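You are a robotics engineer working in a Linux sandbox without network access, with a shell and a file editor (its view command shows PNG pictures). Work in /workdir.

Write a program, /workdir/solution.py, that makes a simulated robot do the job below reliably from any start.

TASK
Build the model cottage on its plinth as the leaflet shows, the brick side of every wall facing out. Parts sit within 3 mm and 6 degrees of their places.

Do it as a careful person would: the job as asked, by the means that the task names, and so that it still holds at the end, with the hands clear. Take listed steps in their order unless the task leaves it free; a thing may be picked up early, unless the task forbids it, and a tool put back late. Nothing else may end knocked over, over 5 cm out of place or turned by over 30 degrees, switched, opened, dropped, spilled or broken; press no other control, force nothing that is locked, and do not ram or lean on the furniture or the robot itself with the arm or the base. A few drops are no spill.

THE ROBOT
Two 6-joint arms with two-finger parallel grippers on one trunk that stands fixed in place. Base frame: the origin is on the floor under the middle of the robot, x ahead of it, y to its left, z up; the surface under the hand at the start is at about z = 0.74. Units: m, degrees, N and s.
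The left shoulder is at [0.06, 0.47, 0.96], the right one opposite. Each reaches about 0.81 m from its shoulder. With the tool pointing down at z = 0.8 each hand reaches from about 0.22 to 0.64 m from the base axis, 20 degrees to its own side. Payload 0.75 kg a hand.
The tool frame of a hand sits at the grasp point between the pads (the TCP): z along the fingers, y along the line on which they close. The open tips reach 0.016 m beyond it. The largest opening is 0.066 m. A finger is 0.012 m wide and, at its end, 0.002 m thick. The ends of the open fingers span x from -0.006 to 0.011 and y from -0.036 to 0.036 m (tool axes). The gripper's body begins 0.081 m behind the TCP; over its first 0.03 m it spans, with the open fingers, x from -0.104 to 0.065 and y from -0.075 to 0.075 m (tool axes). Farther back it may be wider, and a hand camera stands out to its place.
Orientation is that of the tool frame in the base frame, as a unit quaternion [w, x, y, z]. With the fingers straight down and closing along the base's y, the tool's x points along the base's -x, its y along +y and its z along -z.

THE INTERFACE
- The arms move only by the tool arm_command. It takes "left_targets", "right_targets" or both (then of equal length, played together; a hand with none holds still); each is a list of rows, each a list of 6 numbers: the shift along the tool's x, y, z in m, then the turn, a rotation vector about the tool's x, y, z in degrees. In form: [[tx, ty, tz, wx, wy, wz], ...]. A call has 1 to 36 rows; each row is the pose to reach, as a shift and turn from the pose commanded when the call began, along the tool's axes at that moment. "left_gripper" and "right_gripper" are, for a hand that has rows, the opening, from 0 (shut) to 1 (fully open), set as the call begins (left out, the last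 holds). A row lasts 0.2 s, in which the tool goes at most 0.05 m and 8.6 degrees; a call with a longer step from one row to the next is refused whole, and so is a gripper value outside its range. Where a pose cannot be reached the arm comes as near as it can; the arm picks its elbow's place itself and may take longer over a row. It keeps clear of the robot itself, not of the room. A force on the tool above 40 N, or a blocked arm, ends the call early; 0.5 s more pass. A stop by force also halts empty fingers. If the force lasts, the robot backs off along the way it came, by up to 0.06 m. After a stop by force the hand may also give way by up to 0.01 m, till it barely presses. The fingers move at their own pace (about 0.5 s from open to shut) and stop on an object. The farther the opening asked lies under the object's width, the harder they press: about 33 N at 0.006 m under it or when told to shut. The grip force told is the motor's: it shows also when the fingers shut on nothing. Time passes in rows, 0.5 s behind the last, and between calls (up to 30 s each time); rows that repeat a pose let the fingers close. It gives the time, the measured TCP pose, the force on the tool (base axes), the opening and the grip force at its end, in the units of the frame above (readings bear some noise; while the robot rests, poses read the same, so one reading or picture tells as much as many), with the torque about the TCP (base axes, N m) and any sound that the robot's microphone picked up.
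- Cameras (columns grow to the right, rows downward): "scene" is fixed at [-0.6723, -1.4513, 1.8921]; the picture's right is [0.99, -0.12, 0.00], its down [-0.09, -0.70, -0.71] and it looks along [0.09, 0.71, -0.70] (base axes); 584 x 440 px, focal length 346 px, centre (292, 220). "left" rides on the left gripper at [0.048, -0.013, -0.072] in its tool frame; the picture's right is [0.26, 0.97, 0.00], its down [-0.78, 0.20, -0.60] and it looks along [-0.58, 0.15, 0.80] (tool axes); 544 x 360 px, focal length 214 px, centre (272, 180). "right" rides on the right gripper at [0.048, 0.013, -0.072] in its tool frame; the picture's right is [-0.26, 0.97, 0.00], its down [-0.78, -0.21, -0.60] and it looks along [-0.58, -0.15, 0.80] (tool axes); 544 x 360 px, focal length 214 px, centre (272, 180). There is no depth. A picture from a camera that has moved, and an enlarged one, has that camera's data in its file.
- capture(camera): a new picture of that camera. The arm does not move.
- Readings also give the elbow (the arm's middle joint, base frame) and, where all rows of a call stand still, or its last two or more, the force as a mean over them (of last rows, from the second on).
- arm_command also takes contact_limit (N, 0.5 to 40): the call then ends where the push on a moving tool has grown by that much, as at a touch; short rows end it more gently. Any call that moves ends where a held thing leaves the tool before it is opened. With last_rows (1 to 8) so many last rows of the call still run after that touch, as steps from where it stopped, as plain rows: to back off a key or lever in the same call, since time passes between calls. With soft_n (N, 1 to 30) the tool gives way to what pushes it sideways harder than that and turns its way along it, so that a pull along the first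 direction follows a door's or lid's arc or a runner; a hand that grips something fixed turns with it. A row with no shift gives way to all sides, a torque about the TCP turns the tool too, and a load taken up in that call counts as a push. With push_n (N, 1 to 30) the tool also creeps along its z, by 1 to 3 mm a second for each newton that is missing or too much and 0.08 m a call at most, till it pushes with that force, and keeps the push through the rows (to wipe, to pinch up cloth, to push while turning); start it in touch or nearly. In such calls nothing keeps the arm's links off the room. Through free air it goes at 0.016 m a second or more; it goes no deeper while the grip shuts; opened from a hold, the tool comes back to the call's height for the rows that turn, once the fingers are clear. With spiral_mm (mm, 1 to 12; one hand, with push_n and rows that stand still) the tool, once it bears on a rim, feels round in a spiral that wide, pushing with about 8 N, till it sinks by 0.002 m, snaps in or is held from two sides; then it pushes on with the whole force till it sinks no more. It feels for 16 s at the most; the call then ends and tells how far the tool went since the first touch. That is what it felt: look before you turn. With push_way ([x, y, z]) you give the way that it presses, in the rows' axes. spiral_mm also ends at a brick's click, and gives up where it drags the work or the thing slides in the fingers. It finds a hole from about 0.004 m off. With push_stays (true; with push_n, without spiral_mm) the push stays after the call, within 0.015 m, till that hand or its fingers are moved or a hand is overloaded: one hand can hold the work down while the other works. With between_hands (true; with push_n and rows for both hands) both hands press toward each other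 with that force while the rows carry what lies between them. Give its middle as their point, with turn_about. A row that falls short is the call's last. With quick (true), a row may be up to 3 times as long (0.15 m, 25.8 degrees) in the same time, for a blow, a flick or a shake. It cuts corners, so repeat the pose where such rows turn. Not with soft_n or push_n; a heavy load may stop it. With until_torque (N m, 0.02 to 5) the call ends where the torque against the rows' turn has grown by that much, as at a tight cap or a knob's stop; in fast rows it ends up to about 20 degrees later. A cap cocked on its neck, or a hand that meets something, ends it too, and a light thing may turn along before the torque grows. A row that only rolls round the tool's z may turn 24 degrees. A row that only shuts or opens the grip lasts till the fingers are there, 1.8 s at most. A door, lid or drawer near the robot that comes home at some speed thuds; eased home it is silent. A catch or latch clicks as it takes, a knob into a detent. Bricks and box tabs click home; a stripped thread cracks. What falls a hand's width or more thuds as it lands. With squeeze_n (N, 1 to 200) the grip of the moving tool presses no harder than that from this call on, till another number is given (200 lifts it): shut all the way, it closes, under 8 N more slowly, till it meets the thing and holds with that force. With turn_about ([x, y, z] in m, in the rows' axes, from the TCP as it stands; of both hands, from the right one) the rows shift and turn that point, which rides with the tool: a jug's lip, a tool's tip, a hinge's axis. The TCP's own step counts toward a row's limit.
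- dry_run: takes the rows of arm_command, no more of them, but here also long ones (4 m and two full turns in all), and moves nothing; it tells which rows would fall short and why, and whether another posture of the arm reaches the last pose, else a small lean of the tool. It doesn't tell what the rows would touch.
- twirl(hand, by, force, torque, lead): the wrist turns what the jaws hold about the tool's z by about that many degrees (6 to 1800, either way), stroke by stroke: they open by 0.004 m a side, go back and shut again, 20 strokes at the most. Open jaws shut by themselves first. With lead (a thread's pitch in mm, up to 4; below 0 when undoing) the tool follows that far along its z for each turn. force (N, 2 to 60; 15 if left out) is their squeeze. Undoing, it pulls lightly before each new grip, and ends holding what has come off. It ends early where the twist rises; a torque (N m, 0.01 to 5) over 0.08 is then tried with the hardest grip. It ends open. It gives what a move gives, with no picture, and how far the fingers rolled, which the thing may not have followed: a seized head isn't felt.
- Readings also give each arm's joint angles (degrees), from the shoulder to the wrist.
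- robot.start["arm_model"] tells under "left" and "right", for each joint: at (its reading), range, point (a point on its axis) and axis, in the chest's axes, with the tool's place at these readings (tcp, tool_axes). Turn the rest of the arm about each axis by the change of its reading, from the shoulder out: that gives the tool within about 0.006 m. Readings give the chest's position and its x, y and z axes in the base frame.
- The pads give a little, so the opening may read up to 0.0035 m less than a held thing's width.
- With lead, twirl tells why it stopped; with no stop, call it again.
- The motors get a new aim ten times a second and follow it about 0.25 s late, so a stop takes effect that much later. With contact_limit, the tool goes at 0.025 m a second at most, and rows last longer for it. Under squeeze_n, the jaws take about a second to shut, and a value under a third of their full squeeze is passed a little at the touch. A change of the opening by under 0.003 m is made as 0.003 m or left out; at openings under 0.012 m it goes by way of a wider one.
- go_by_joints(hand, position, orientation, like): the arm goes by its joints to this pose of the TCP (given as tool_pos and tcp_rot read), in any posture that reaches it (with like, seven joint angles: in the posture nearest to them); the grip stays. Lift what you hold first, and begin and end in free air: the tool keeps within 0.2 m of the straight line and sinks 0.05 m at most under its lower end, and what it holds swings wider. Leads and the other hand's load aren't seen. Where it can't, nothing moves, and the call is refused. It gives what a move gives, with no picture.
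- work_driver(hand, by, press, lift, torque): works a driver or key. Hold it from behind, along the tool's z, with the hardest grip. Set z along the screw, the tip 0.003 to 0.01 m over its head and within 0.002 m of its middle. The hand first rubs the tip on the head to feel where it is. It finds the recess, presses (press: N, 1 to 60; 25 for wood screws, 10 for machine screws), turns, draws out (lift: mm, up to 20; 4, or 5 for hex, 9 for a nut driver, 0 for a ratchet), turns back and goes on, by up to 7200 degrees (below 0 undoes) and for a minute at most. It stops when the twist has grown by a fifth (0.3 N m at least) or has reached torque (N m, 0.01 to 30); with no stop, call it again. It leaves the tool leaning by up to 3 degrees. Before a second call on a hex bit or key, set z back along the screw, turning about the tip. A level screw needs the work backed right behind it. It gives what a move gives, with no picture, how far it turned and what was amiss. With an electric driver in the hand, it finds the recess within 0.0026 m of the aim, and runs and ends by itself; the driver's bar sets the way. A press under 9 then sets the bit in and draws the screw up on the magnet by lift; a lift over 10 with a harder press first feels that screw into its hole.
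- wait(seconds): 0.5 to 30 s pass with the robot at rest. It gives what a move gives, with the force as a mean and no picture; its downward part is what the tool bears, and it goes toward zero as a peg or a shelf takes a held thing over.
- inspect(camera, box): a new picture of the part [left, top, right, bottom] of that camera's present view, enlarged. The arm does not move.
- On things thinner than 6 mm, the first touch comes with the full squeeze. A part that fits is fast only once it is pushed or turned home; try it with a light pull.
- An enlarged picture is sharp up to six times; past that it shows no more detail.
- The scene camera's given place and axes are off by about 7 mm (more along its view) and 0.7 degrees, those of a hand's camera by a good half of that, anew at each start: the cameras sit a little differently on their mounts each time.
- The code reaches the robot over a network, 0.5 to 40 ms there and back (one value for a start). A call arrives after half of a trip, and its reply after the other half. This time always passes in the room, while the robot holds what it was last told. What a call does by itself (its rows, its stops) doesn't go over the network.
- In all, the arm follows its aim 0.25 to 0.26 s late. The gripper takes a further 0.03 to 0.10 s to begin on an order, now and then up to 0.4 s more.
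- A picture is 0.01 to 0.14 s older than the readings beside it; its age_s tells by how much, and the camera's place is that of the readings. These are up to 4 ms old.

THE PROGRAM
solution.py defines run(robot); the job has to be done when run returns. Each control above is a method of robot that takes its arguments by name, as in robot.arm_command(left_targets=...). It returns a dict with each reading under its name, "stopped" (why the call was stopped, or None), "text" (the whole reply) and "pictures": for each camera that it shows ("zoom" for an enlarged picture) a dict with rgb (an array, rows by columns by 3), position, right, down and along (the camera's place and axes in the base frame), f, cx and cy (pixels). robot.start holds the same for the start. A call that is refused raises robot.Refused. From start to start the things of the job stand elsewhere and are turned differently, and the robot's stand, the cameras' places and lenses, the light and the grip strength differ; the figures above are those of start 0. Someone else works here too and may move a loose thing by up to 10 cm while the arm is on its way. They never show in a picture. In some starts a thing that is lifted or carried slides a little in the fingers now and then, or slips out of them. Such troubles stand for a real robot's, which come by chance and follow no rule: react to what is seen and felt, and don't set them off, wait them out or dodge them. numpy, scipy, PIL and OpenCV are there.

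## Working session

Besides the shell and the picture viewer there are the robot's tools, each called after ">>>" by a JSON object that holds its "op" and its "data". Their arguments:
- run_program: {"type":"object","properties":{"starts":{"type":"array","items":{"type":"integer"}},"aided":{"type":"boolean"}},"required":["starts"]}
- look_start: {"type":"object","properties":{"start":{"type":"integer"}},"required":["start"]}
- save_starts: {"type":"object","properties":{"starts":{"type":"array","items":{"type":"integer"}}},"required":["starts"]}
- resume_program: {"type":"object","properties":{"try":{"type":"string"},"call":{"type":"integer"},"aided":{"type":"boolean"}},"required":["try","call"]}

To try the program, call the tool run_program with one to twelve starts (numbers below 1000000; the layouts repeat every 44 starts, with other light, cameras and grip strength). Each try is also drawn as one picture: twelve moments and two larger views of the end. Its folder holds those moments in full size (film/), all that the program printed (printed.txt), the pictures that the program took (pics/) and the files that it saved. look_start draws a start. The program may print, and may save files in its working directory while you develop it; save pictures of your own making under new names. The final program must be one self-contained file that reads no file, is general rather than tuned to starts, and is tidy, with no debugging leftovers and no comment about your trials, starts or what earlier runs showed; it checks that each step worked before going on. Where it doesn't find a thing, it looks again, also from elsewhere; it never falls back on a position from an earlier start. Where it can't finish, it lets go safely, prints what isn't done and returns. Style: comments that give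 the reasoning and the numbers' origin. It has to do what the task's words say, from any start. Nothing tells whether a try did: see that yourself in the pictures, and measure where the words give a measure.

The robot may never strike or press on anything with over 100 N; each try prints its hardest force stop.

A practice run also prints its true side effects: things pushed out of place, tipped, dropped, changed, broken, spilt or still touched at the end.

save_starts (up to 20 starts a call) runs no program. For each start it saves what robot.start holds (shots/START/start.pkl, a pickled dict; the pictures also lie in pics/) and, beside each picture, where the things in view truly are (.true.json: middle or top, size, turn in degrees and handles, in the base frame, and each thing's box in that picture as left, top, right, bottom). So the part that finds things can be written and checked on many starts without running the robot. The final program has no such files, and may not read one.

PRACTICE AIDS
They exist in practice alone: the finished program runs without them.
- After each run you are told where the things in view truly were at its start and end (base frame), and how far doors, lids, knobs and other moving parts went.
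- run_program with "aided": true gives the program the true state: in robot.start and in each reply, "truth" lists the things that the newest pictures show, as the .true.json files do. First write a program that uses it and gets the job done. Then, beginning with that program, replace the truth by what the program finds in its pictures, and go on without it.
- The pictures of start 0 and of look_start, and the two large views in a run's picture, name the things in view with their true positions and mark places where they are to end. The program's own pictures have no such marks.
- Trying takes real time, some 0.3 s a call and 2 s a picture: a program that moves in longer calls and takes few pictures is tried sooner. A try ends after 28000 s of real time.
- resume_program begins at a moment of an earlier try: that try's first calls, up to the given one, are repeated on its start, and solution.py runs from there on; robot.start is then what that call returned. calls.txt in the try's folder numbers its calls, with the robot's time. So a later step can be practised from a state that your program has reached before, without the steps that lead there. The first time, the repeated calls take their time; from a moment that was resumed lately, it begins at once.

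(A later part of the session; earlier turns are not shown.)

View /tmp/m.png

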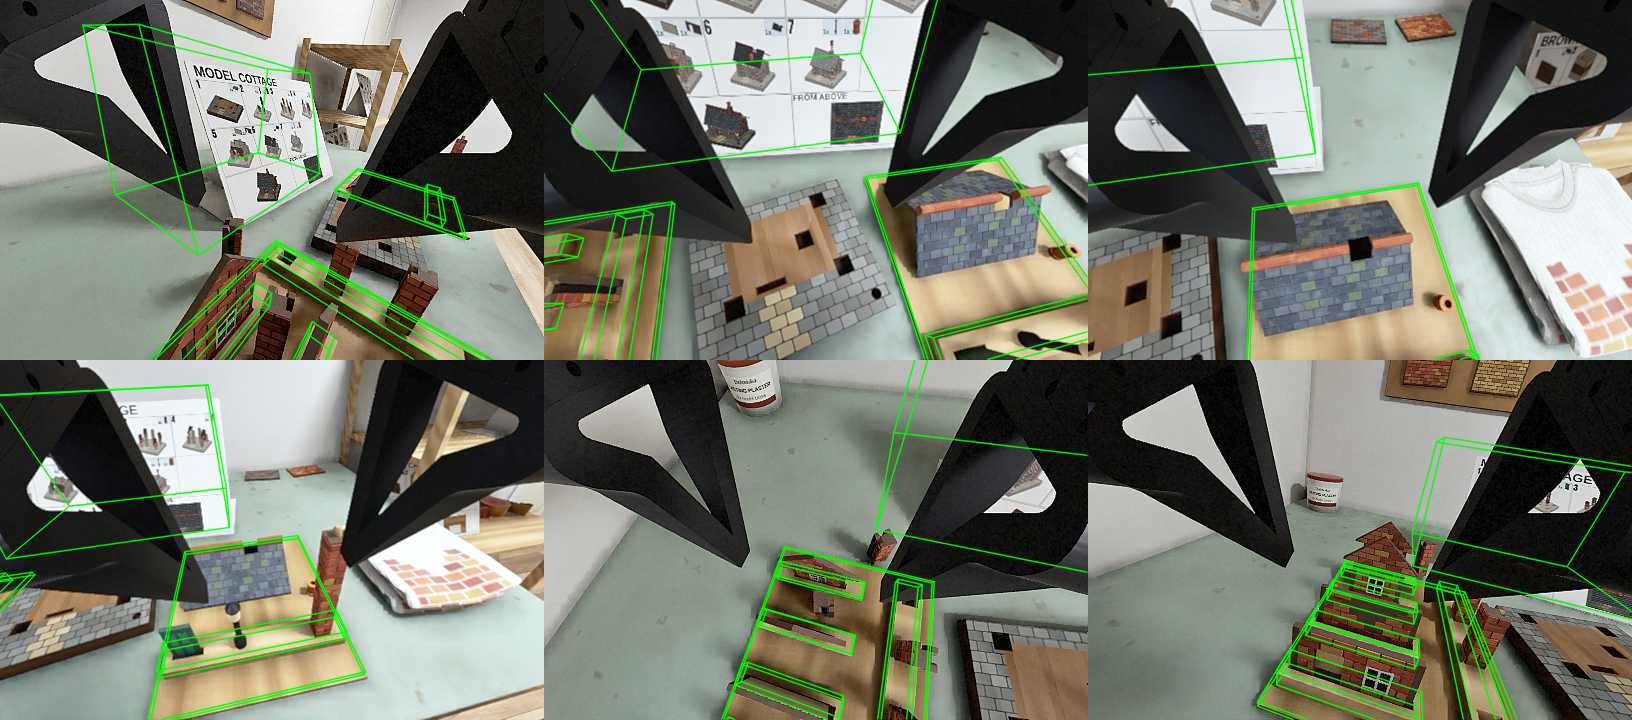

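```bash
cd /workdir; wc -l src/*.py dev/*.py; cat src/a_geometry.py src/b_shape.py
```

```text
   163 src/a_geometry.py
   113 src/b_shape.py
   257 src/c_kit.py
    35 src/c_robot.py
   256 src/d_fit.py
    71 src/e_kinematics.py
   140 src/f_arm.py
    32 src/g_plinth.py
   178 src/h_room.py
    44 dev/base.py
    21 dev/mont.py
    50 dev/sv.py
    18 dev/t1.py
    17 dev/t10.py
    39 dev/t11.py
    25 dev/t12.py
    10 dev/t13.py
    11 dev/t14.py
    13 dev/t15.py
    35 dev/t16.py
    21 dev/t17.py
    11 dev/t18.py
    76 dev/t2.py
    27 dev/t3.py
    54 dev/t4.py
    13 dev/t5.py
    18 dev/t6.py
    26 dev/t7.py
    18 dev/t8.py
    35 dev/t9.py
    19 dev/truth.py
    20 dev/util.py
    30 dev/world.py
  1896 total
import functools
import itertools

import cv2
import numpy as np
from scipy.optimize import least_squares
from scipy.sparse.csgraph import dijkstra
from scipy.spatial import ConvexHull
from scipy.spatial.transform import Rotation

# ----------------------------------------------------------------------------
# Poses: 4 x 4 matrices, in metres. A small change of a pose is six numbers,
# a turn about the pose's own origin and a shift, both along the base axes.
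# ----------------------------------------------------------------------------
MM = 1e-3
DEG = np.pi / 180
EX, EY, EZ = np.eye(3)
RANDOM = np.random.default_rng(0)


def unit(v):
    v = np.asarray(v, float)
    return v / np.maximum(np.linalg.norm(v, axis=-1, keepdims=True), 1e-12)


def cross(a, b):
    """np.cross without its overhead."""
    return np.stack([a[..., 1] * b[..., 2] - a[..., 2] * b[..., 1],
                     a[..., 2] * b[..., 0] - a[..., 0] * b[..., 2],
                     a[..., 0] * b[..., 1] - a[..., 1] * b[..., 0]], -1)


def rot(vector):
    """Rotation matrices of one or many rotation vectors (radians)."""
    vector = np.asarray(vector, float)
    if vector.ndim == 1:
        return cv2.Rodrigues(vector)[0]
    return Rotation.from_rotvec(vector).as_matrix()


def rotvec(R):
    return Rotation.from_matrix(R).as_rotvec()


def pose(p=(0, 0, 0), R=np.eye(3)):
    p, R = np.asarray(p, float), np.asarray(R, float)
    T = np.zeros(np.broadcast_shapes(p.shape[:-1], R.shape[:-2]) + (4, 4))
    T[..., :3, :3], T[..., :3, 3], T[..., 3, 3] = R, p, 1
    return T


def upright(x, y, z, yaw=0.0):
    return pose((x, y, z), rot(EZ * yaw))


def inv(T):
    R = np.swapaxes(T[..., :3, :3], -1, -2)
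    return pose(-(R @ T[..., :3, 3:])[..., 0], R)


def apply(T, points):
    return np.asarray(points) @ T[:3, :3].T + T[:3, 3]


def shifted(T, shift):
    return pose(T[..., :3, 3] + shift, T[..., :3, :3])


def nudged(T, change):
    change = np.asarray(change, float)
    return pose(T[..., :3, 3] + change[..., 3:], rot(change[..., :3]) @ T[..., :3, :3])


def change_to(A, B):
    """The change that takes pose A to pose B."""
    turn = rotvec(B[..., :3, :3] @ np.swapaxes(A[..., :3, :3], -1, -2))
    return np.concatenate([turn, B[..., :3, 3] - A[..., :3, 3]], -1)


def apart(A, B):
    """Distance and angle between two poses."""
    d = change_to(A, B)
    return np.linalg.norm(d[..., 3:], axis=-1), np.linalg.norm(d[..., :3], axis=-1)


def yaw_of(T):
    return np.arctan2(T[1, 0], T[0, 0])


def spread(turn, shift):
    """Six standard deviations from degrees and millimetres (one value or three each)."""
    return np.r_[np.broadcast_to(turn, 3) * DEG, np.broadcast_to(shift, 3) * MM]


def distinct(ways):
    """Directions without those that repeat an earlier one or its opposite."""
    ways = unit(ways)
    return ways[~np.triu(np.abs(ways @ ways.T) > 0.9995, 1).any(0)]


class Solid:
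    """A convex body, for hiding and for collisions."""

    def __init__(self, corners):
        hull = ConvexHull(corners)
        self.corners = np.asarray(corners, float)[hull.vertices]
        keep = np.unique(hull.equations.round(5), axis=0, return_index=True)[1]
        self.planes = hull.equations[keep]      # inside where n.x + d <= 0
        self.middle = (self.corners.min(0) + self.corners.max(0)) / 2
        self.radius = np.linalg.norm(self.corners - self.middle, axis=1).max()
        self.normals = distinct(self.planes[:, :3])
        on = np.abs(self.corners @ self.planes[:, :3].T + self.planes[:, 3]) < 1e-6
        a, b = np.nonzero(np.triu(on @ on.T.astype(int) >= 2, 1))
        self.ways = distinct(self.corners[a] - self.corners[b])

    def gap(self, other, T):
        """The widest gap to another body, whose poses in this one's axes are T (separating axes)."""
        turn = np.swapaxes(T[:, :3, :3], 1, 2)
        crossed = cross((other.ways @ turn)[:, :, None], self.ways).reshape(len(T), -1, 3)
        axes = np.concatenate([self.normals + 0 * T[:, :1, :3], other.normals @ turn,
                               unit(crossed + 1e-9 * self.normals[0])], 1).transpose(0, 2, 1)
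        mine, theirs = self.corners @ axes, (other.corners @ turn + T[:, None, :3, 3]) @ axes
        return np.maximum(theirs.min(1) - mine.max(1), mine.min(1) - theirs.max(1)).max(1)

    def near(self, points):
        return ((points @ self.planes[:, :3].T + self.planes[:, 3]).max(-1) < 0.01).any()

    def hides(self, eyes, points, grow):
        """Which sight lines from eyes to points pass through the body, grown by so much."""
        ray = points - eyes
        eyes = eyes + 0 * ray
        along = np.clip((ray * (self.middle - eyes)).sum(1) / (ray * ray).sum(1), 0, 1)
        miss = eyes + along[:, None] * ray - self.middle
        near = np.flatnonzero((miss * miss).sum(1) < (self.radius + 2 * abs(grow)) ** 2)
        hidden = np.zeros(len(points), bool)
        if len(near):
            start = eyes[near] @ self.planes[:, :3].T + self.planes[:, 3] - grow
            rate = ray[near] @ self.planes[:, :3].T
            t = -start / np.where(np.abs(rate) < 1e-12, 1e-12, rate)
            enter = np.where(rate < 0, t, 0).max(1)
            leave = np.where(rate >= 0, t, 1).min(1)
            hidden[near] = (enter < leave) & (start.max(1) > 0.004)     # a camera's own housing hides nothing
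        return hidden


def clearance(moving, fixed, cap):
    """The least gap, up to `cap`, between moving bodies [(solid, n poses)] and fixed ones [(solid, pose)]."""
    gaps = np.full(len(moving[0][1]), cap)
    bounds = np.array([(c.min(0), c.max(0)) for c in (apply(T, solid.corners) for solid, T in fixed)])
    for solid, T in moving if len(gaps) else ():
        corners = solid.corners @ np.swapaxes(T[:, :3, :3], 1, 2) + T[:, None, :3, 3]
        low, high = corners.min(1), corners.max(1)
        for k in np.flatnonzero(np.maximum(low.min(0) - bounds[:, 1], bounds[:, 0] - high.max(0)).max(1) < cap):
            least = np.maximum(low - bounds[k, 1], bounds[k, 0] - high).max(1)
            near = np.flatnonzero((least < gaps) & (gaps > 0))
            if len(near):
                gap = fixed[k][0].gap(solid, inv(fixed[k][1]) @ T[near])
                gaps[near] = np.minimum(gaps[near], np.maximum(least[near], gap))
    return gaps


def box_corners(x, y, z):
    return np.array(list(itertools.product(x, y, z)), float)
from a_geometry import *  # DEV

# ----------------------------------------------------------------------------
# Shapes: what a thing looks like (edges, coloured patches) and the room it takes.
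# ----------------------------------------------------------------------------
# How the logarithm of (red, green, blue) changes across an edge, toward its marked side.
BRIGHTER = unit([1, 1, 1])
BRICKIER = unit([1, 0.3, 0])
WARMER = unit([1, 0, -1])
ANY = np.zeros(3)
MATERIALS = ["table", "wood", "cobble", "floor", "brick", "mortar", "tenon", "plaster",
             "slate", "clay", "green", "black"]


class Shape:
    """Built in millimetres, kept in metres."""

    def __init__(self, pitch=4.0):
        self.pitch = pitch      # spacing of the points along edges
        self.solids, self.rounds, self._edges, self._fine, self._patches = [], [], [], [], []

    def edge(self, a, b, face, other=None, side=None, tone=ANY, fine=False):
        """A straight edge on one face, or between two. `tone` is the change of colour toward
        `side`. Fine edges repeat every few millimetres and so help only a fit that is nearly right."""
        a, b = np.array(a, float), np.array(b, float)
        n = max(1, round(np.linalg.norm(b - a) / self.pitch))
        face = unit(face)
        other = face if other is None else unit(other)
        side = -unit(face + other) if side is None else unit(side)
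        for t in (np.arange(n) + 0.5) / n:
            self._edges.append([(a + t * (b - a)) * MM, unit(b - a), side, tone, face, other])
            self._fine.append(fine)

    def outline(self, corners, face, tone, skip=(), fine=False):
        """The border of a flat convex figure whose inside differs from its ground by `tone`."""
        corners = np.array(corners, float)
        for i, (a, b) in enumerate(zip(corners, np.roll(corners, -1, 0))):
            if i not in skip:
                side = np.cross(face, b - a)
                self.edge(a, b, face, side=side * np.sign(side @ (corners.mean(0) - a)), tone=tone, fine=fine)

    def patch(self, corners, face, material, where=None):
        """A rectangle of one material; `where` picks the points that belong to it."""
        corner, u, _, v = np.array(corners, float)
        u, v = u - corner, v - corner
        nu, nv = (max(1, round(np.linalg.norm(w) / (1.8 * self.pitch))) for w in (u, v))
        area = np.linalg.norm(np.cross(u, v)) / (nu * nv) * MM * MM
        for i, j in itertools.product(range(nu), range(nv)):
            p = corner + u * (i + 0.5) / nu + v * (j + 0.5) / nv
            if where is None or where(p):
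                self._patches.append(np.r_[p * MM, unit(face), area, MATERIALS.index(material)])

    def solid(self, corners):
        self.solids.append(Solid(np.array(corners, float) * MM))

    def creases(self, corners, rise, skip=(), ends=(0, 1), material=None):
        """The edges of a figure swept along `rise`, but for the sides in `skip`; the figure's
        corners run anticlockwise as seen from the end of `rise`."""
        low, rise = np.array(corners, float), np.array(rise, float)
        walls = unit(np.cross(np.roll(low, -1, 0) - low, rise))
        for i, (a, b) in enumerate(zip(low, np.roll(low, -1, 0))):
            if np.cross(walls[i - 1], walls[i]) @ rise > 0 and not {i, (i - 1) % len(low)} & set(skip):
                self.edge(a, a + rise, walls[i], walls[i - 1])
            if i not in skip:
                for end in ends:
                    self.edge(a + end * rise, b + end * rise, walls[i], rise * (2 * end - 1))
                if material:
                    self.patch([a, b, b + rise, a + rise], walls[i], material)

    def box(self, x, y, z, material=None, ends=(0, 1)):
        self.solid(box_corners(x, y, z))
        self.creases(level(x, y, z[0]), (0, 0, z[1] - z[0]), ends=ends, material=material)
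        for end in ends if material else ():
            self.patch(level(x, y, z[end]), EZ * (2 * end - 1), material)

    def turned(self, z, radius, material, rims=(0, 1)):
        """A cylinder or cone about the z axis: heights and radii at its two ends."""
        self.solid(np.r_[circle(0, 0, z[0], radius[0], 8), circle(0, 0, z[1], radius[1], 8)])
        share = np.linspace(0, 1, 2 * max(1, round((z[1] - z[0]) / self.pitch)) + 1)[1::2]
        self.rounds.append(((z[0] + share * (z[1] - z[0])) * MM, (radius[0] + share * (radius[1] - radius[0])) * MM,
                            (radius[1] - radius[0]) / (z[1] - z[0])))
        for end in rims:
            ring = circle(0, 0, z[end], radius[end], 16)
            for a, b in zip(ring, np.roll(ring, -1, 0)):
                self.edge(a, b, (a + b) * [1, 1, 0], EZ * (2 * end - 1))
        low, high = (circle(0, 0, height, sum(radius) / 2, 8) for height in z)
        for i in range(8):
            self.patch([low[i - 1], low[i], high[i], high[i - 1]], (low[i - 1] + low[i]) * [1, 1, 0], material)

    def finish(self):
        self.edges, self.fine = np.array(self._edges).reshape(-1, 6, 3), np.array(self._fine, bool)
        self.patches = np.array(self._patches).reshape(-1, 8)
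        self.corners = np.concatenate([s.corners for s in self.solids])
        self.bounds = Solid(box_corners(*zip(self.corners.min(0), self.corners.max(0))))
        self.middle = self.bounds.middle
        return self


def level(x, y, z):
    """The corners of a level rectangle."""
    return np.array([(x[0], y[0], z), (x[1], y[0], z), (x[1], y[1], z), (x[0], y[1], z)], float)


def panel(x, y, z):
    """The corners of an upright rectangle along x."""
    return level(x, z, y)[:, [0, 2, 1]]


def circle(x, y, z, radius, n=12):
    """A polygon whose sides touch the circle at their middles."""
    a = (np.arange(n) + 0.5) * 2 * np.pi / n
    r = radius / np.cos(np.pi / n)
    return np.c_[x + r * np.cos(a), y + r * np.sin(a), np.full(n, z)]
```

```bash
cd /workdir; cat src/c_kit.py src/c_robot.py
```

```text
from b_shape import *  # DEV

# ----------------------------------------------------------------------------
# The kit, in millimetres, as measured in close pictures. A part's z = 0 is the level
# of the plinth's top when it is built in; its front (bricks, door knob) faces -y.
# ----------------------------------------------------------------------------
TABLE = 0.74
PLINTH_TOP = TABLE + 0.026
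PIER_SOCKETS = [(-65, -26), (65, -26), (65, 64), (-65, 64)]
STACK_SOCKET, DOOR_SLOT, LAMP_HOLE = (30, 19), (-22, -18.4), (88.5, -68)
FLOOR, PATH = ((-65, 65), (-26, 64)), ((-37, -1), (-86, -26))
HOLES = [((x - u, x + u), (y - v, y + v)) for (x, y), u, v in
         [(p, 10.5, 10.5) for p in PIER_SOCKETS + [STACK_SOCKET]] + [(DOOR_SLOT, 17.7, 4.2), (LAMP_HOLE, 6, 6)]]
COURSE, BRICK, JOINT, RELIEF = 9, 21, 0.7, 0.7     # half a joint; how far bricks stand proud
QUARTERS = [rot(EZ * k * np.pi / 2).round() for k in range(4)]


def within(x, y, areas, by=0.0):
    return np.any([(u[0] - by < x) & (x < u[1] + by) & (v[0] - by < y) & (y < v[1] + by) for u, v in areas], 0)


def plinth_shape():
    """Origin: the middle of the top; x to the right and y away, seen from the door."""
    s = Shape(6)
    s.box((-105, 105), (-86, 86), (-26, 0))
    for x, y in HOLES[:-1]:
        s.outline(level(x, y, 0), EZ, -BRIGHTER)
    s.outline(circle(*LAMP_HOLE, 0, 6), EZ, -BRIGHTER)
    for a, b, side in (((-53, -26), (53, -26), EY), ((-53, 64), (53, 64), -EY),
                       ((-65, -14), (-65, 52), EX), ((65, -14), (65, 52), -EX)):
        s.edge(a + (0,), b + (0,), EZ, side=side, tone=WARMER)
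    s.patch(level(*FLOOR, 0), EZ, "floor", lambda p: not within(p[0], p[1], HOLES, 2))
    s.patch(level((-105, 105), (-86, 86), 0), EZ, "cobble", lambda p: not within(p[0], p[1], HOLES + [FLOOR, PATH], 5))
    for row in range(14):
        y = -86 + (row + 0.5) * 172 / 14
        for x in np.arange(-96 - 9 * (row % 2), 106, 18):
            for side, half in ((EX, 8.4), (-EX, 8.4), (EY, 5.55), (-EY, 5.55)):
                p = np.array([x, y, 0]) - side * half
                if abs(p[0]) < 103 and abs(p[1]) < 84 and not within(p[0], p[1], HOLES + [FLOOR], 2.5):
                    way = np.cross(EZ, side)
                    s.edge(p - way, p + way, EZ, side=side, tone=BRIGHTER, fine=True)
    return s.finish()


def add_courses(s, x, y, rows, turn):
    """The level joints on a column's side."""
    s.patch(panel(x, y, (0, rows * COURSE)) @ turn.T, turn @ -EY, "brick")
    for row in range(rows):
        face = panel((x[0] + 1, x[1] - 1), y - RELIEF, (row * COURSE + JOINT, (row + 1) * COURSE - JOINT))
        s.outline(face @ turn.T, turn @ -EY, BRICKIER, fine=True, skip=(1, 3) + (0,) * (row == 0) + (2,) * (row == rows - 1))


def add_tenon(s, depth):
    s.solid(box_corners((-9, 9), (-9, 9), (-depth, 0)))
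    s.creases(level((-9, 9), (-9, 9), 1.5 - depth), (0, 0, depth - 1.5), ends=(0,), material="tenon")
    s.patch(level((-9, 9), (-9, 9), -depth), -EZ, "tenon")


def pier_shape():
    """The grooves face +x and +y, as on the front left corner."""
    s = Shape(3.5)
    half, groove, back, mouth, top = 11.3, 3.55, 6, 5.65, 72
    for x, y in (((-half, back), (-half, back)), ((groove, half), (groove, half)),
                 ((-half, half), (-half, -groove)), ((-half, -groove), (-half, half))):
        s.solid(box_corners(x, y, (0, top)))
    add_tenon(s, 15)
    out = half + RELIEF / 2
    for turn, swap in ((QUARTERS[0], [0, 1, 2]), (QUARTERS[3], [1, 0, 2])):
        add_courses(s, (-half, half), -half, 8, turn)
        add_courses(s, (-half, -groove) if swap[0] == 0 else (groove, half), -half, 8, QUARTERS[1 + swap[0]])

        def edge(a, b, *faces):
            s.edge(*(np.array(v, float)[swap] for v in (a, b) + faces))

        edge((-half, -out, top), (half, -out, top), -EY, EZ)
        edge((-half, -out, 0), (half, -out, 0), -EY, -EZ)
        edge((out, -out, 0), (out, -out, top), EX, -EY)
        edge((out, -half, 0), (out, -groove, 0), EX, -EZ)
        edge((half, groove, 0), (half, half, 0), EX, -EZ)
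        edge((out, -half, top), (out, -mouth, top), EX, EZ)
        edge((half, mouth, top), (half, half, top), EX, EZ)
        edge((out, -groove - 0.3, 0), (out, -groove - 0.3, top - 4), EX, EY)
        edge((half, groove, 0), (half, groove, top - 4), EX, -EY)
        rim = np.array([(half, -mouth, top), (back - 0.7, -mouth, top), (back - 0.7, mouth, top), (half, mouth, top)])
        s.outline(rim[:, swap], EZ, ANY, skip=(3,))
        s.patch(np.array([(half, -3, 0), (half, half, 0), (half, half, top), (half, -3, top)])[:, swap], EX[swap], "mortar")
    s.edge((-out, -out, 0), (-out, -out, top), -EX, -EY)
    s.edge((half, half, 0), (half, half, top), EX, EY)
    s.patch(level((-half, back), (-half, back), top), EZ, "mortar")
    return s.finish()


def add_bricks(s, half, rows, gaps):
    """Running bond from the left on the front of a wall; `gaps` are left bare."""
    def bare(x, z):
        return abs(x) > (half(z) if callable(half) else half) or bool(gaps) and within(x, z, gaps)

    left = -(half(rows[0] * COURSE) if callable(half) else half)
    s.patch(panel((left, -left), -3, (rows[0] * COURSE, rows[1] * COURSE)), -EY, "brick", lambda p: not bare(p[0], p[2]))
    for row in range(*rows):
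        z = (row + 0.5) * COURSE
        for x in np.arange(left + BRICK / 2 * (1 - row % 2), -left + BRICK / 2, BRICK):
            for dx, dz, side in [(dx, sign * 3.8, -sign * EZ) for dx in (-5, 5) for sign in (-1, 1)] + [(-9.8, 0, EX), (9.8, 0, -EX)]:
                p, way = np.array([x + dx, -3.5, z + dz]), np.cross(EY, side)
                if not any(bare(p[0] + k * side[0], p[2] + k * side[2]) for k in (-2, 2)) and p[2] > 1:
                    s.edge(p - way, p + way, -EY, side=side, tone=BRICKIER, fine=True)


def add_window(s, x):
    s.outline(panel((x - 12.4, x + 12.4), -3.9, (26.7, 54)), -EY, BRIGHTER)
    for u, z in itertools.product((x - 5.6, x + 5.6), (34.1, 46.7)):
        s.outline(panel((u - 4.4, u + 4.4), -3.8, (z - 4.95, z + 4.95)), -EY, -BRIGHTER, fine=True)
    return (x - 12.5, x + 12.5), (26.5, 54.5)


def add_slab(s, outline, field, plastered):
    """A wall's outline (x, z), the ends of its brickwork, and the plaster on its back."""
    s.creases([(x, 3, z) for x, z in outline], (0, -6, 0), material="mortar")
    for sign in (-1, 1):
        s.edge((sign * (field - JOINT), -3.3, 0), (sign * (field - JOINT), -3.3, 72), -EY, side=-sign * EX, tone=BRICKIER)
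    back = panel((-field, field), 3.2, (plastered, 72))
    s.outline(back, EY, BRIGHTER, skip=(0,) * (plastered == 0) + (2,) * (len(outline) != 9))
    s.patch(back, EY, "plaster")


def wall_shape(doorway):
    s = Shape(5)
    x = 58.5
    if doorway:
        for u, z in (((-x, -36.2), (0, 72)), ((-7.8, x), (0, 72)), ((-37, -7), (54, 72))):
            s.solid(box_corners(u, (-3, 3), z))
        add_slab(s, [(-x, 0), (-36.2, 0), (-36.2, 54), (-7.8, 54), (-7.8, 0), (x, 0), (x, 72), (-x, 72)], 52.5, 54)
        s.patch(panel((-x, x), 3, (0, 54)), EY, "mortar", lambda p: not -36 < p[0] < -8)
        gaps = [((-36, -8), (-1, 54)), add_window(s, 23.5)]
    else:
        s.solid(box_corners((-x, x), (-3, 3), (0, 72)))
        add_slab(s, [(-x, 0), (x, 0), (x, 72), (-x, 72)], 52.5, 0)
        gaps = [(u, (row * COURSE, (row + 1) * COURSE)) for row, u in
                enumerate([(0, 21), (-10.5, 10.5), (-21, 21), (-31.5, 31.5), (-21, 42)], 3)]
        s.patch(panel((-x, x), -3, (0, 72)), -EY, "mortar", lambda p: within(p[0], p[2], gaps))
        for u, z in gaps:
            s.outline(panel(u, -3.3, z), -EY, -BRICKIER, skip=(0, 2))
    add_bricks(s, 52.5, (0, 8), gaps + [((-x, x), (72, 80))])
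    return s.finish()


def gable_shape():
    s = Shape(5)
    x, eaves, apex = 38.5, 54.5, 121
    head = [(eaves, 72), (eaves, 74), (0, apex), (-eaves, 74), (-eaves, 72)]
    s.solid(box_corners((-x, x), (-3, 3), (0, 72)))
    s.solid([(u, y, z) for u, z in head for y in (-3, 3)])
    add_slab(s, [(-x, 0), (x, 0), (x, 72)] + head + [(-x, 72)], 32.5, 0)

    def half(z):
        return min(eaves, (apex - z) * eaves / 47)

    s.patch(panel((-eaves, eaves), 3, (72, apex)), EY, "mortar", lambda p: abs(p[0]) < half(p[2]))
    add_bricks(s, 32.5, (0, 8), [add_window(s, 0)])
    add_bricks(s, half, (8, 13), [])
    return s.finish()


def door_shape():
    s = Shape(3)
    s.box((-16, 16), (-2.5, 2.5), (-10, 58), "green")
    for x, z in itertools.product(((-9.8, -2), (2, 9.8)), ((5, 22), (28, 49.5))):
        s.outline(panel(x, -2.8, z), -EY, BRIGHTER, fine=True)
    s.outline(circle(10.5, 25, -3.5, 1.4, 6)[:, [0, 2, 1]], -EY, WARMER, fine=True)
    return s.finish()


def stack_shape():
    s = Shape(4)
    s.box((-10.5, 10.5), (-10.5, 10.5), (0, 153))
    s.patch(level((-10.3, 10.3), (-10.3, 10.3), 153), EZ, "mortar")
    for turn in QUARTERS:
        add_courses(s, (-10.3, 10.3), -10.3, 17, turn)
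    add_tenon(s, 16)
    s.turned((153, 161), (3.8, 3.8), "tenon", rims=(0,))
    return s.finish()


def lamp_shape():
    s = Shape(3)
    for z, radius, material, rims in (
            ((-15, 0), (4.4, 4.4), "black", (0,)), ((0, 12), (7.8, 7.8), "black", (0,)),
            ((12, 18.5), (7.8, 4), "black", ()), ((18.5, 58.5), (4, 4), "black", ()),
            ((58.5, 74), (6.5, 6.5), "plaster", (0,)), ((74, 75.5), (8.5, 8.5), "black", (0,)),
            ((75.5, 82), (8.5, 1.5), "black", (0,))):
        s.turned(z, radius, material, rims)
    return s.finish()


def pot_shape():
    s = Shape(2)
    s.turned((0, 4.5), (9, 9), "clay", (0,))
    s.turned((4.5, 20), (8, 8), "clay", ())
    s.turned((20, 24), (9, 9), "clay", (0, 1))
    s.outline(circle(0, 0, 24, 4.4, 16), EZ, -BRIGHTER)
    s.outline(circle(0, 0, 0, 5.4, 16), -EZ, -BRIGHTER)
    s.patch(level((-9, 9), (-9, 9), 24), EZ, "clay", lambda p: 5 < np.hypot(p[0], p[1]) < 9)
    return s.finish()


ROOF_APEX = 56.5      # of the underside, above the lower edge of the eaves


def roof_shape():
    """Origin: in the middle between the lower edges of the eaves."""
    s = Shape(6)
    half, hole, eaves, lip, thick, crest, fin = 86, (17.5, 42.5), 65, (68, 4), 6.5, 72, 5
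    slope = ROOF_APEX / eaves
    up, hole_edge = unit([0, slope, 1]), ROOF_APEX + thick - 12.5 * slope
    for sign in (-1, 1):
        def section(y, x):
            return np.array([(x, y, ROOF_APEX - y * slope), (x, eaves, 0), (x, *lip),
                             (x, y, ROOF_APEX + thick - y * slope)]) * [1, sign, 1]

        for y, x in ((0, (-half, hole[0])), (0, (hole[1], half)), (12.5, hole)):
            s.solid(np.r_[section(y, x[0]), section(y, x[1])])
        s.creases(section(0, -sign * half), (2 * half * sign, 0, 0), skip=(3,))
        s.patch(np.r_[section(8, -half)[2:], section(8, half)[:1:-1]], up * [1, sign, 1], "slate",
                lambda p: not (hole[0] < p[0] < hole[1] and abs(p[1]) < 13))
        s.patch(np.r_[section(0, -half)[:2], section(0, half)[1::-1]], -up * [1, sign, 1], "black")
        foot = ROOF_APEX + thick - fin * slope
        rim = np.array([(hole[0], fin, foot), (hole[0], 12.5, hole_edge), (hole[1], 12.5, hole_edge), (hole[1], fin, foot)])
        s.outline(rim * [1, sign, 1], up * [1, sign, 1], ANY, skip=(3,))
        for x in ((-half, hole[0]), (hole[1], half)):
            s.edge((x[0], sign * fin, foot), (x[1], sign * fin, foot), sign * EY, side=EZ, tone=WARMER)
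            if sign > 0:
                ridge = [(fin, foot), (fin, crest - 2.4), (fin - 2.2, crest), (2.2 - fin, crest), (-fin, crest - 2.4), (-fin, foot)]
                s.solid([(u, y, z) for u in x for y, z in ridge])
                s.creases([(x[0], y, z) for y, z in ridge], (x[1] - x[0], 0, 0), skip=(5,), material="clay")
    return s.finish()


def board_shape(rails):
    """Origin: on the table under the middle. Rails: x, y, height, and the holes in them."""
    s = Shape(9)
    s.box((-125, 125), (-145, 145), (0, 8), "wood", ends=(1,))
    for x, y, height, holes in rails:
        s.box(x, y, (8, height), "wood", ends=(1,))
        for u, v, a, b in holes:
            s.outline(level((u - a, u + a), (v - b, v + b), height), EZ, -BRIGHTER)
    return s.finish()


PIER_RACK = [(85, y) for y in (-108, -36, 36, 108)]
WALL_RACK = {"doorway wall": -115, "weathered wall": -50, "first gable": 25, "second gable": 100}
SHAPES = {
    "plinth": plinth_shape(), "pier": pier_shape(), "doorway wall": wall_shape(True),
    "weathered wall": wall_shape(False), "gable": gable_shape(), "door": door_shape(), "stack": stack_shape(),
    "lamp post": lamp_shape(), "pot": pot_shape(), "roof": roof_shape(),
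    "wall board": board_shape([((68, 102), (-130, 130), 26, [(x, y, 11, 11) for x, y in PIER_RACK])] + [
        ((-117, 21), (y - 12, y + 12), 30, [(-48, y, 41 if "gable" in name else 61, 5.5)]) for name, y in WALL_RACK.items()]),
    "roof board": board_shape([((-119, 119), (-102, -68), 26, [(-85, -85, 17.7, 4.2)])])}
from c_kit import *  # DEV


def block_shape(*bodies):
    s = Shape()
    for corners in bodies:
        s.solid(corners)
    return s.finish()


@functools.lru_cache(maxsize=None)
def hand_shape(side, opening):
    """A hand in the tool's axes, its fingers so many whole millimetres apart; measured in
    pictures from the other hand."""
    finger = (np.r_[box_corners((-3, 7), (0, 2), (16,)), box_corners((-27, 27), (5, 28), (-52,))],
              box_corners((12, 32), (5, 26), (-55, -39)), box_corners((-24, 23), (4, 28), (-76, -52)))
    lens = np.array([55, -14 if side == "left" else 14, -81])
    return block_shape(
        *((corners + [0, opening / 2, 0]) * [1, sign, 1] for corners in finger for sign in (1, -1)),
        box_corners((-25, 25), (-76, 76), (-97, -72)),                                       # rail
        box_corners((-70, 16), (-23, 23), (-136, -85)),                                      # motor
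        box_corners((-23, 23), (-23, 23), (-13, 13)) @ rot(EY * 25 * DEG).T + [-86, 0, -117],  # idle camera
        box_corners((-9, 9), (-9, 9), (-9, 9)) @ rot(EY * -36 * DEG).T + lens,               # camera
        box_corners((25, 50), (lens[1] - 4, lens[1] + 4), (-90, -78)),                       # its stalk
        np.r_[circle(0, 0, -132, 38, 8), circle(0, 0, -230, 38, 8)])                         # wrist


FOREARM_SHAPE = block_shape(np.r_[circle(0, 0, -30, 36, 8), circle(0, 0, 300, 36, 8)])
# The table, and the robot's own platform and mast (base axes).
SURROUNDINGS = block_shape(box_corners((100, 1500), (-1200, 1200), (600, 1000 * TABLE)),
                           box_corners((-300, 140), (-560, 560), (600, 980)),
                           box_corners((-300, 100), (-130, 130), (980, 1900)))
# The leaflet leans on its stand behind the kit. It is kept clear of with a good margin;
# origin: on the table midway between the two boards.
LEAFLET = block_shape(np.r_[box_corners((225, 480), (-245, 245), (0,)), box_corners((325, 480), (-245, 245), (290,))])
```

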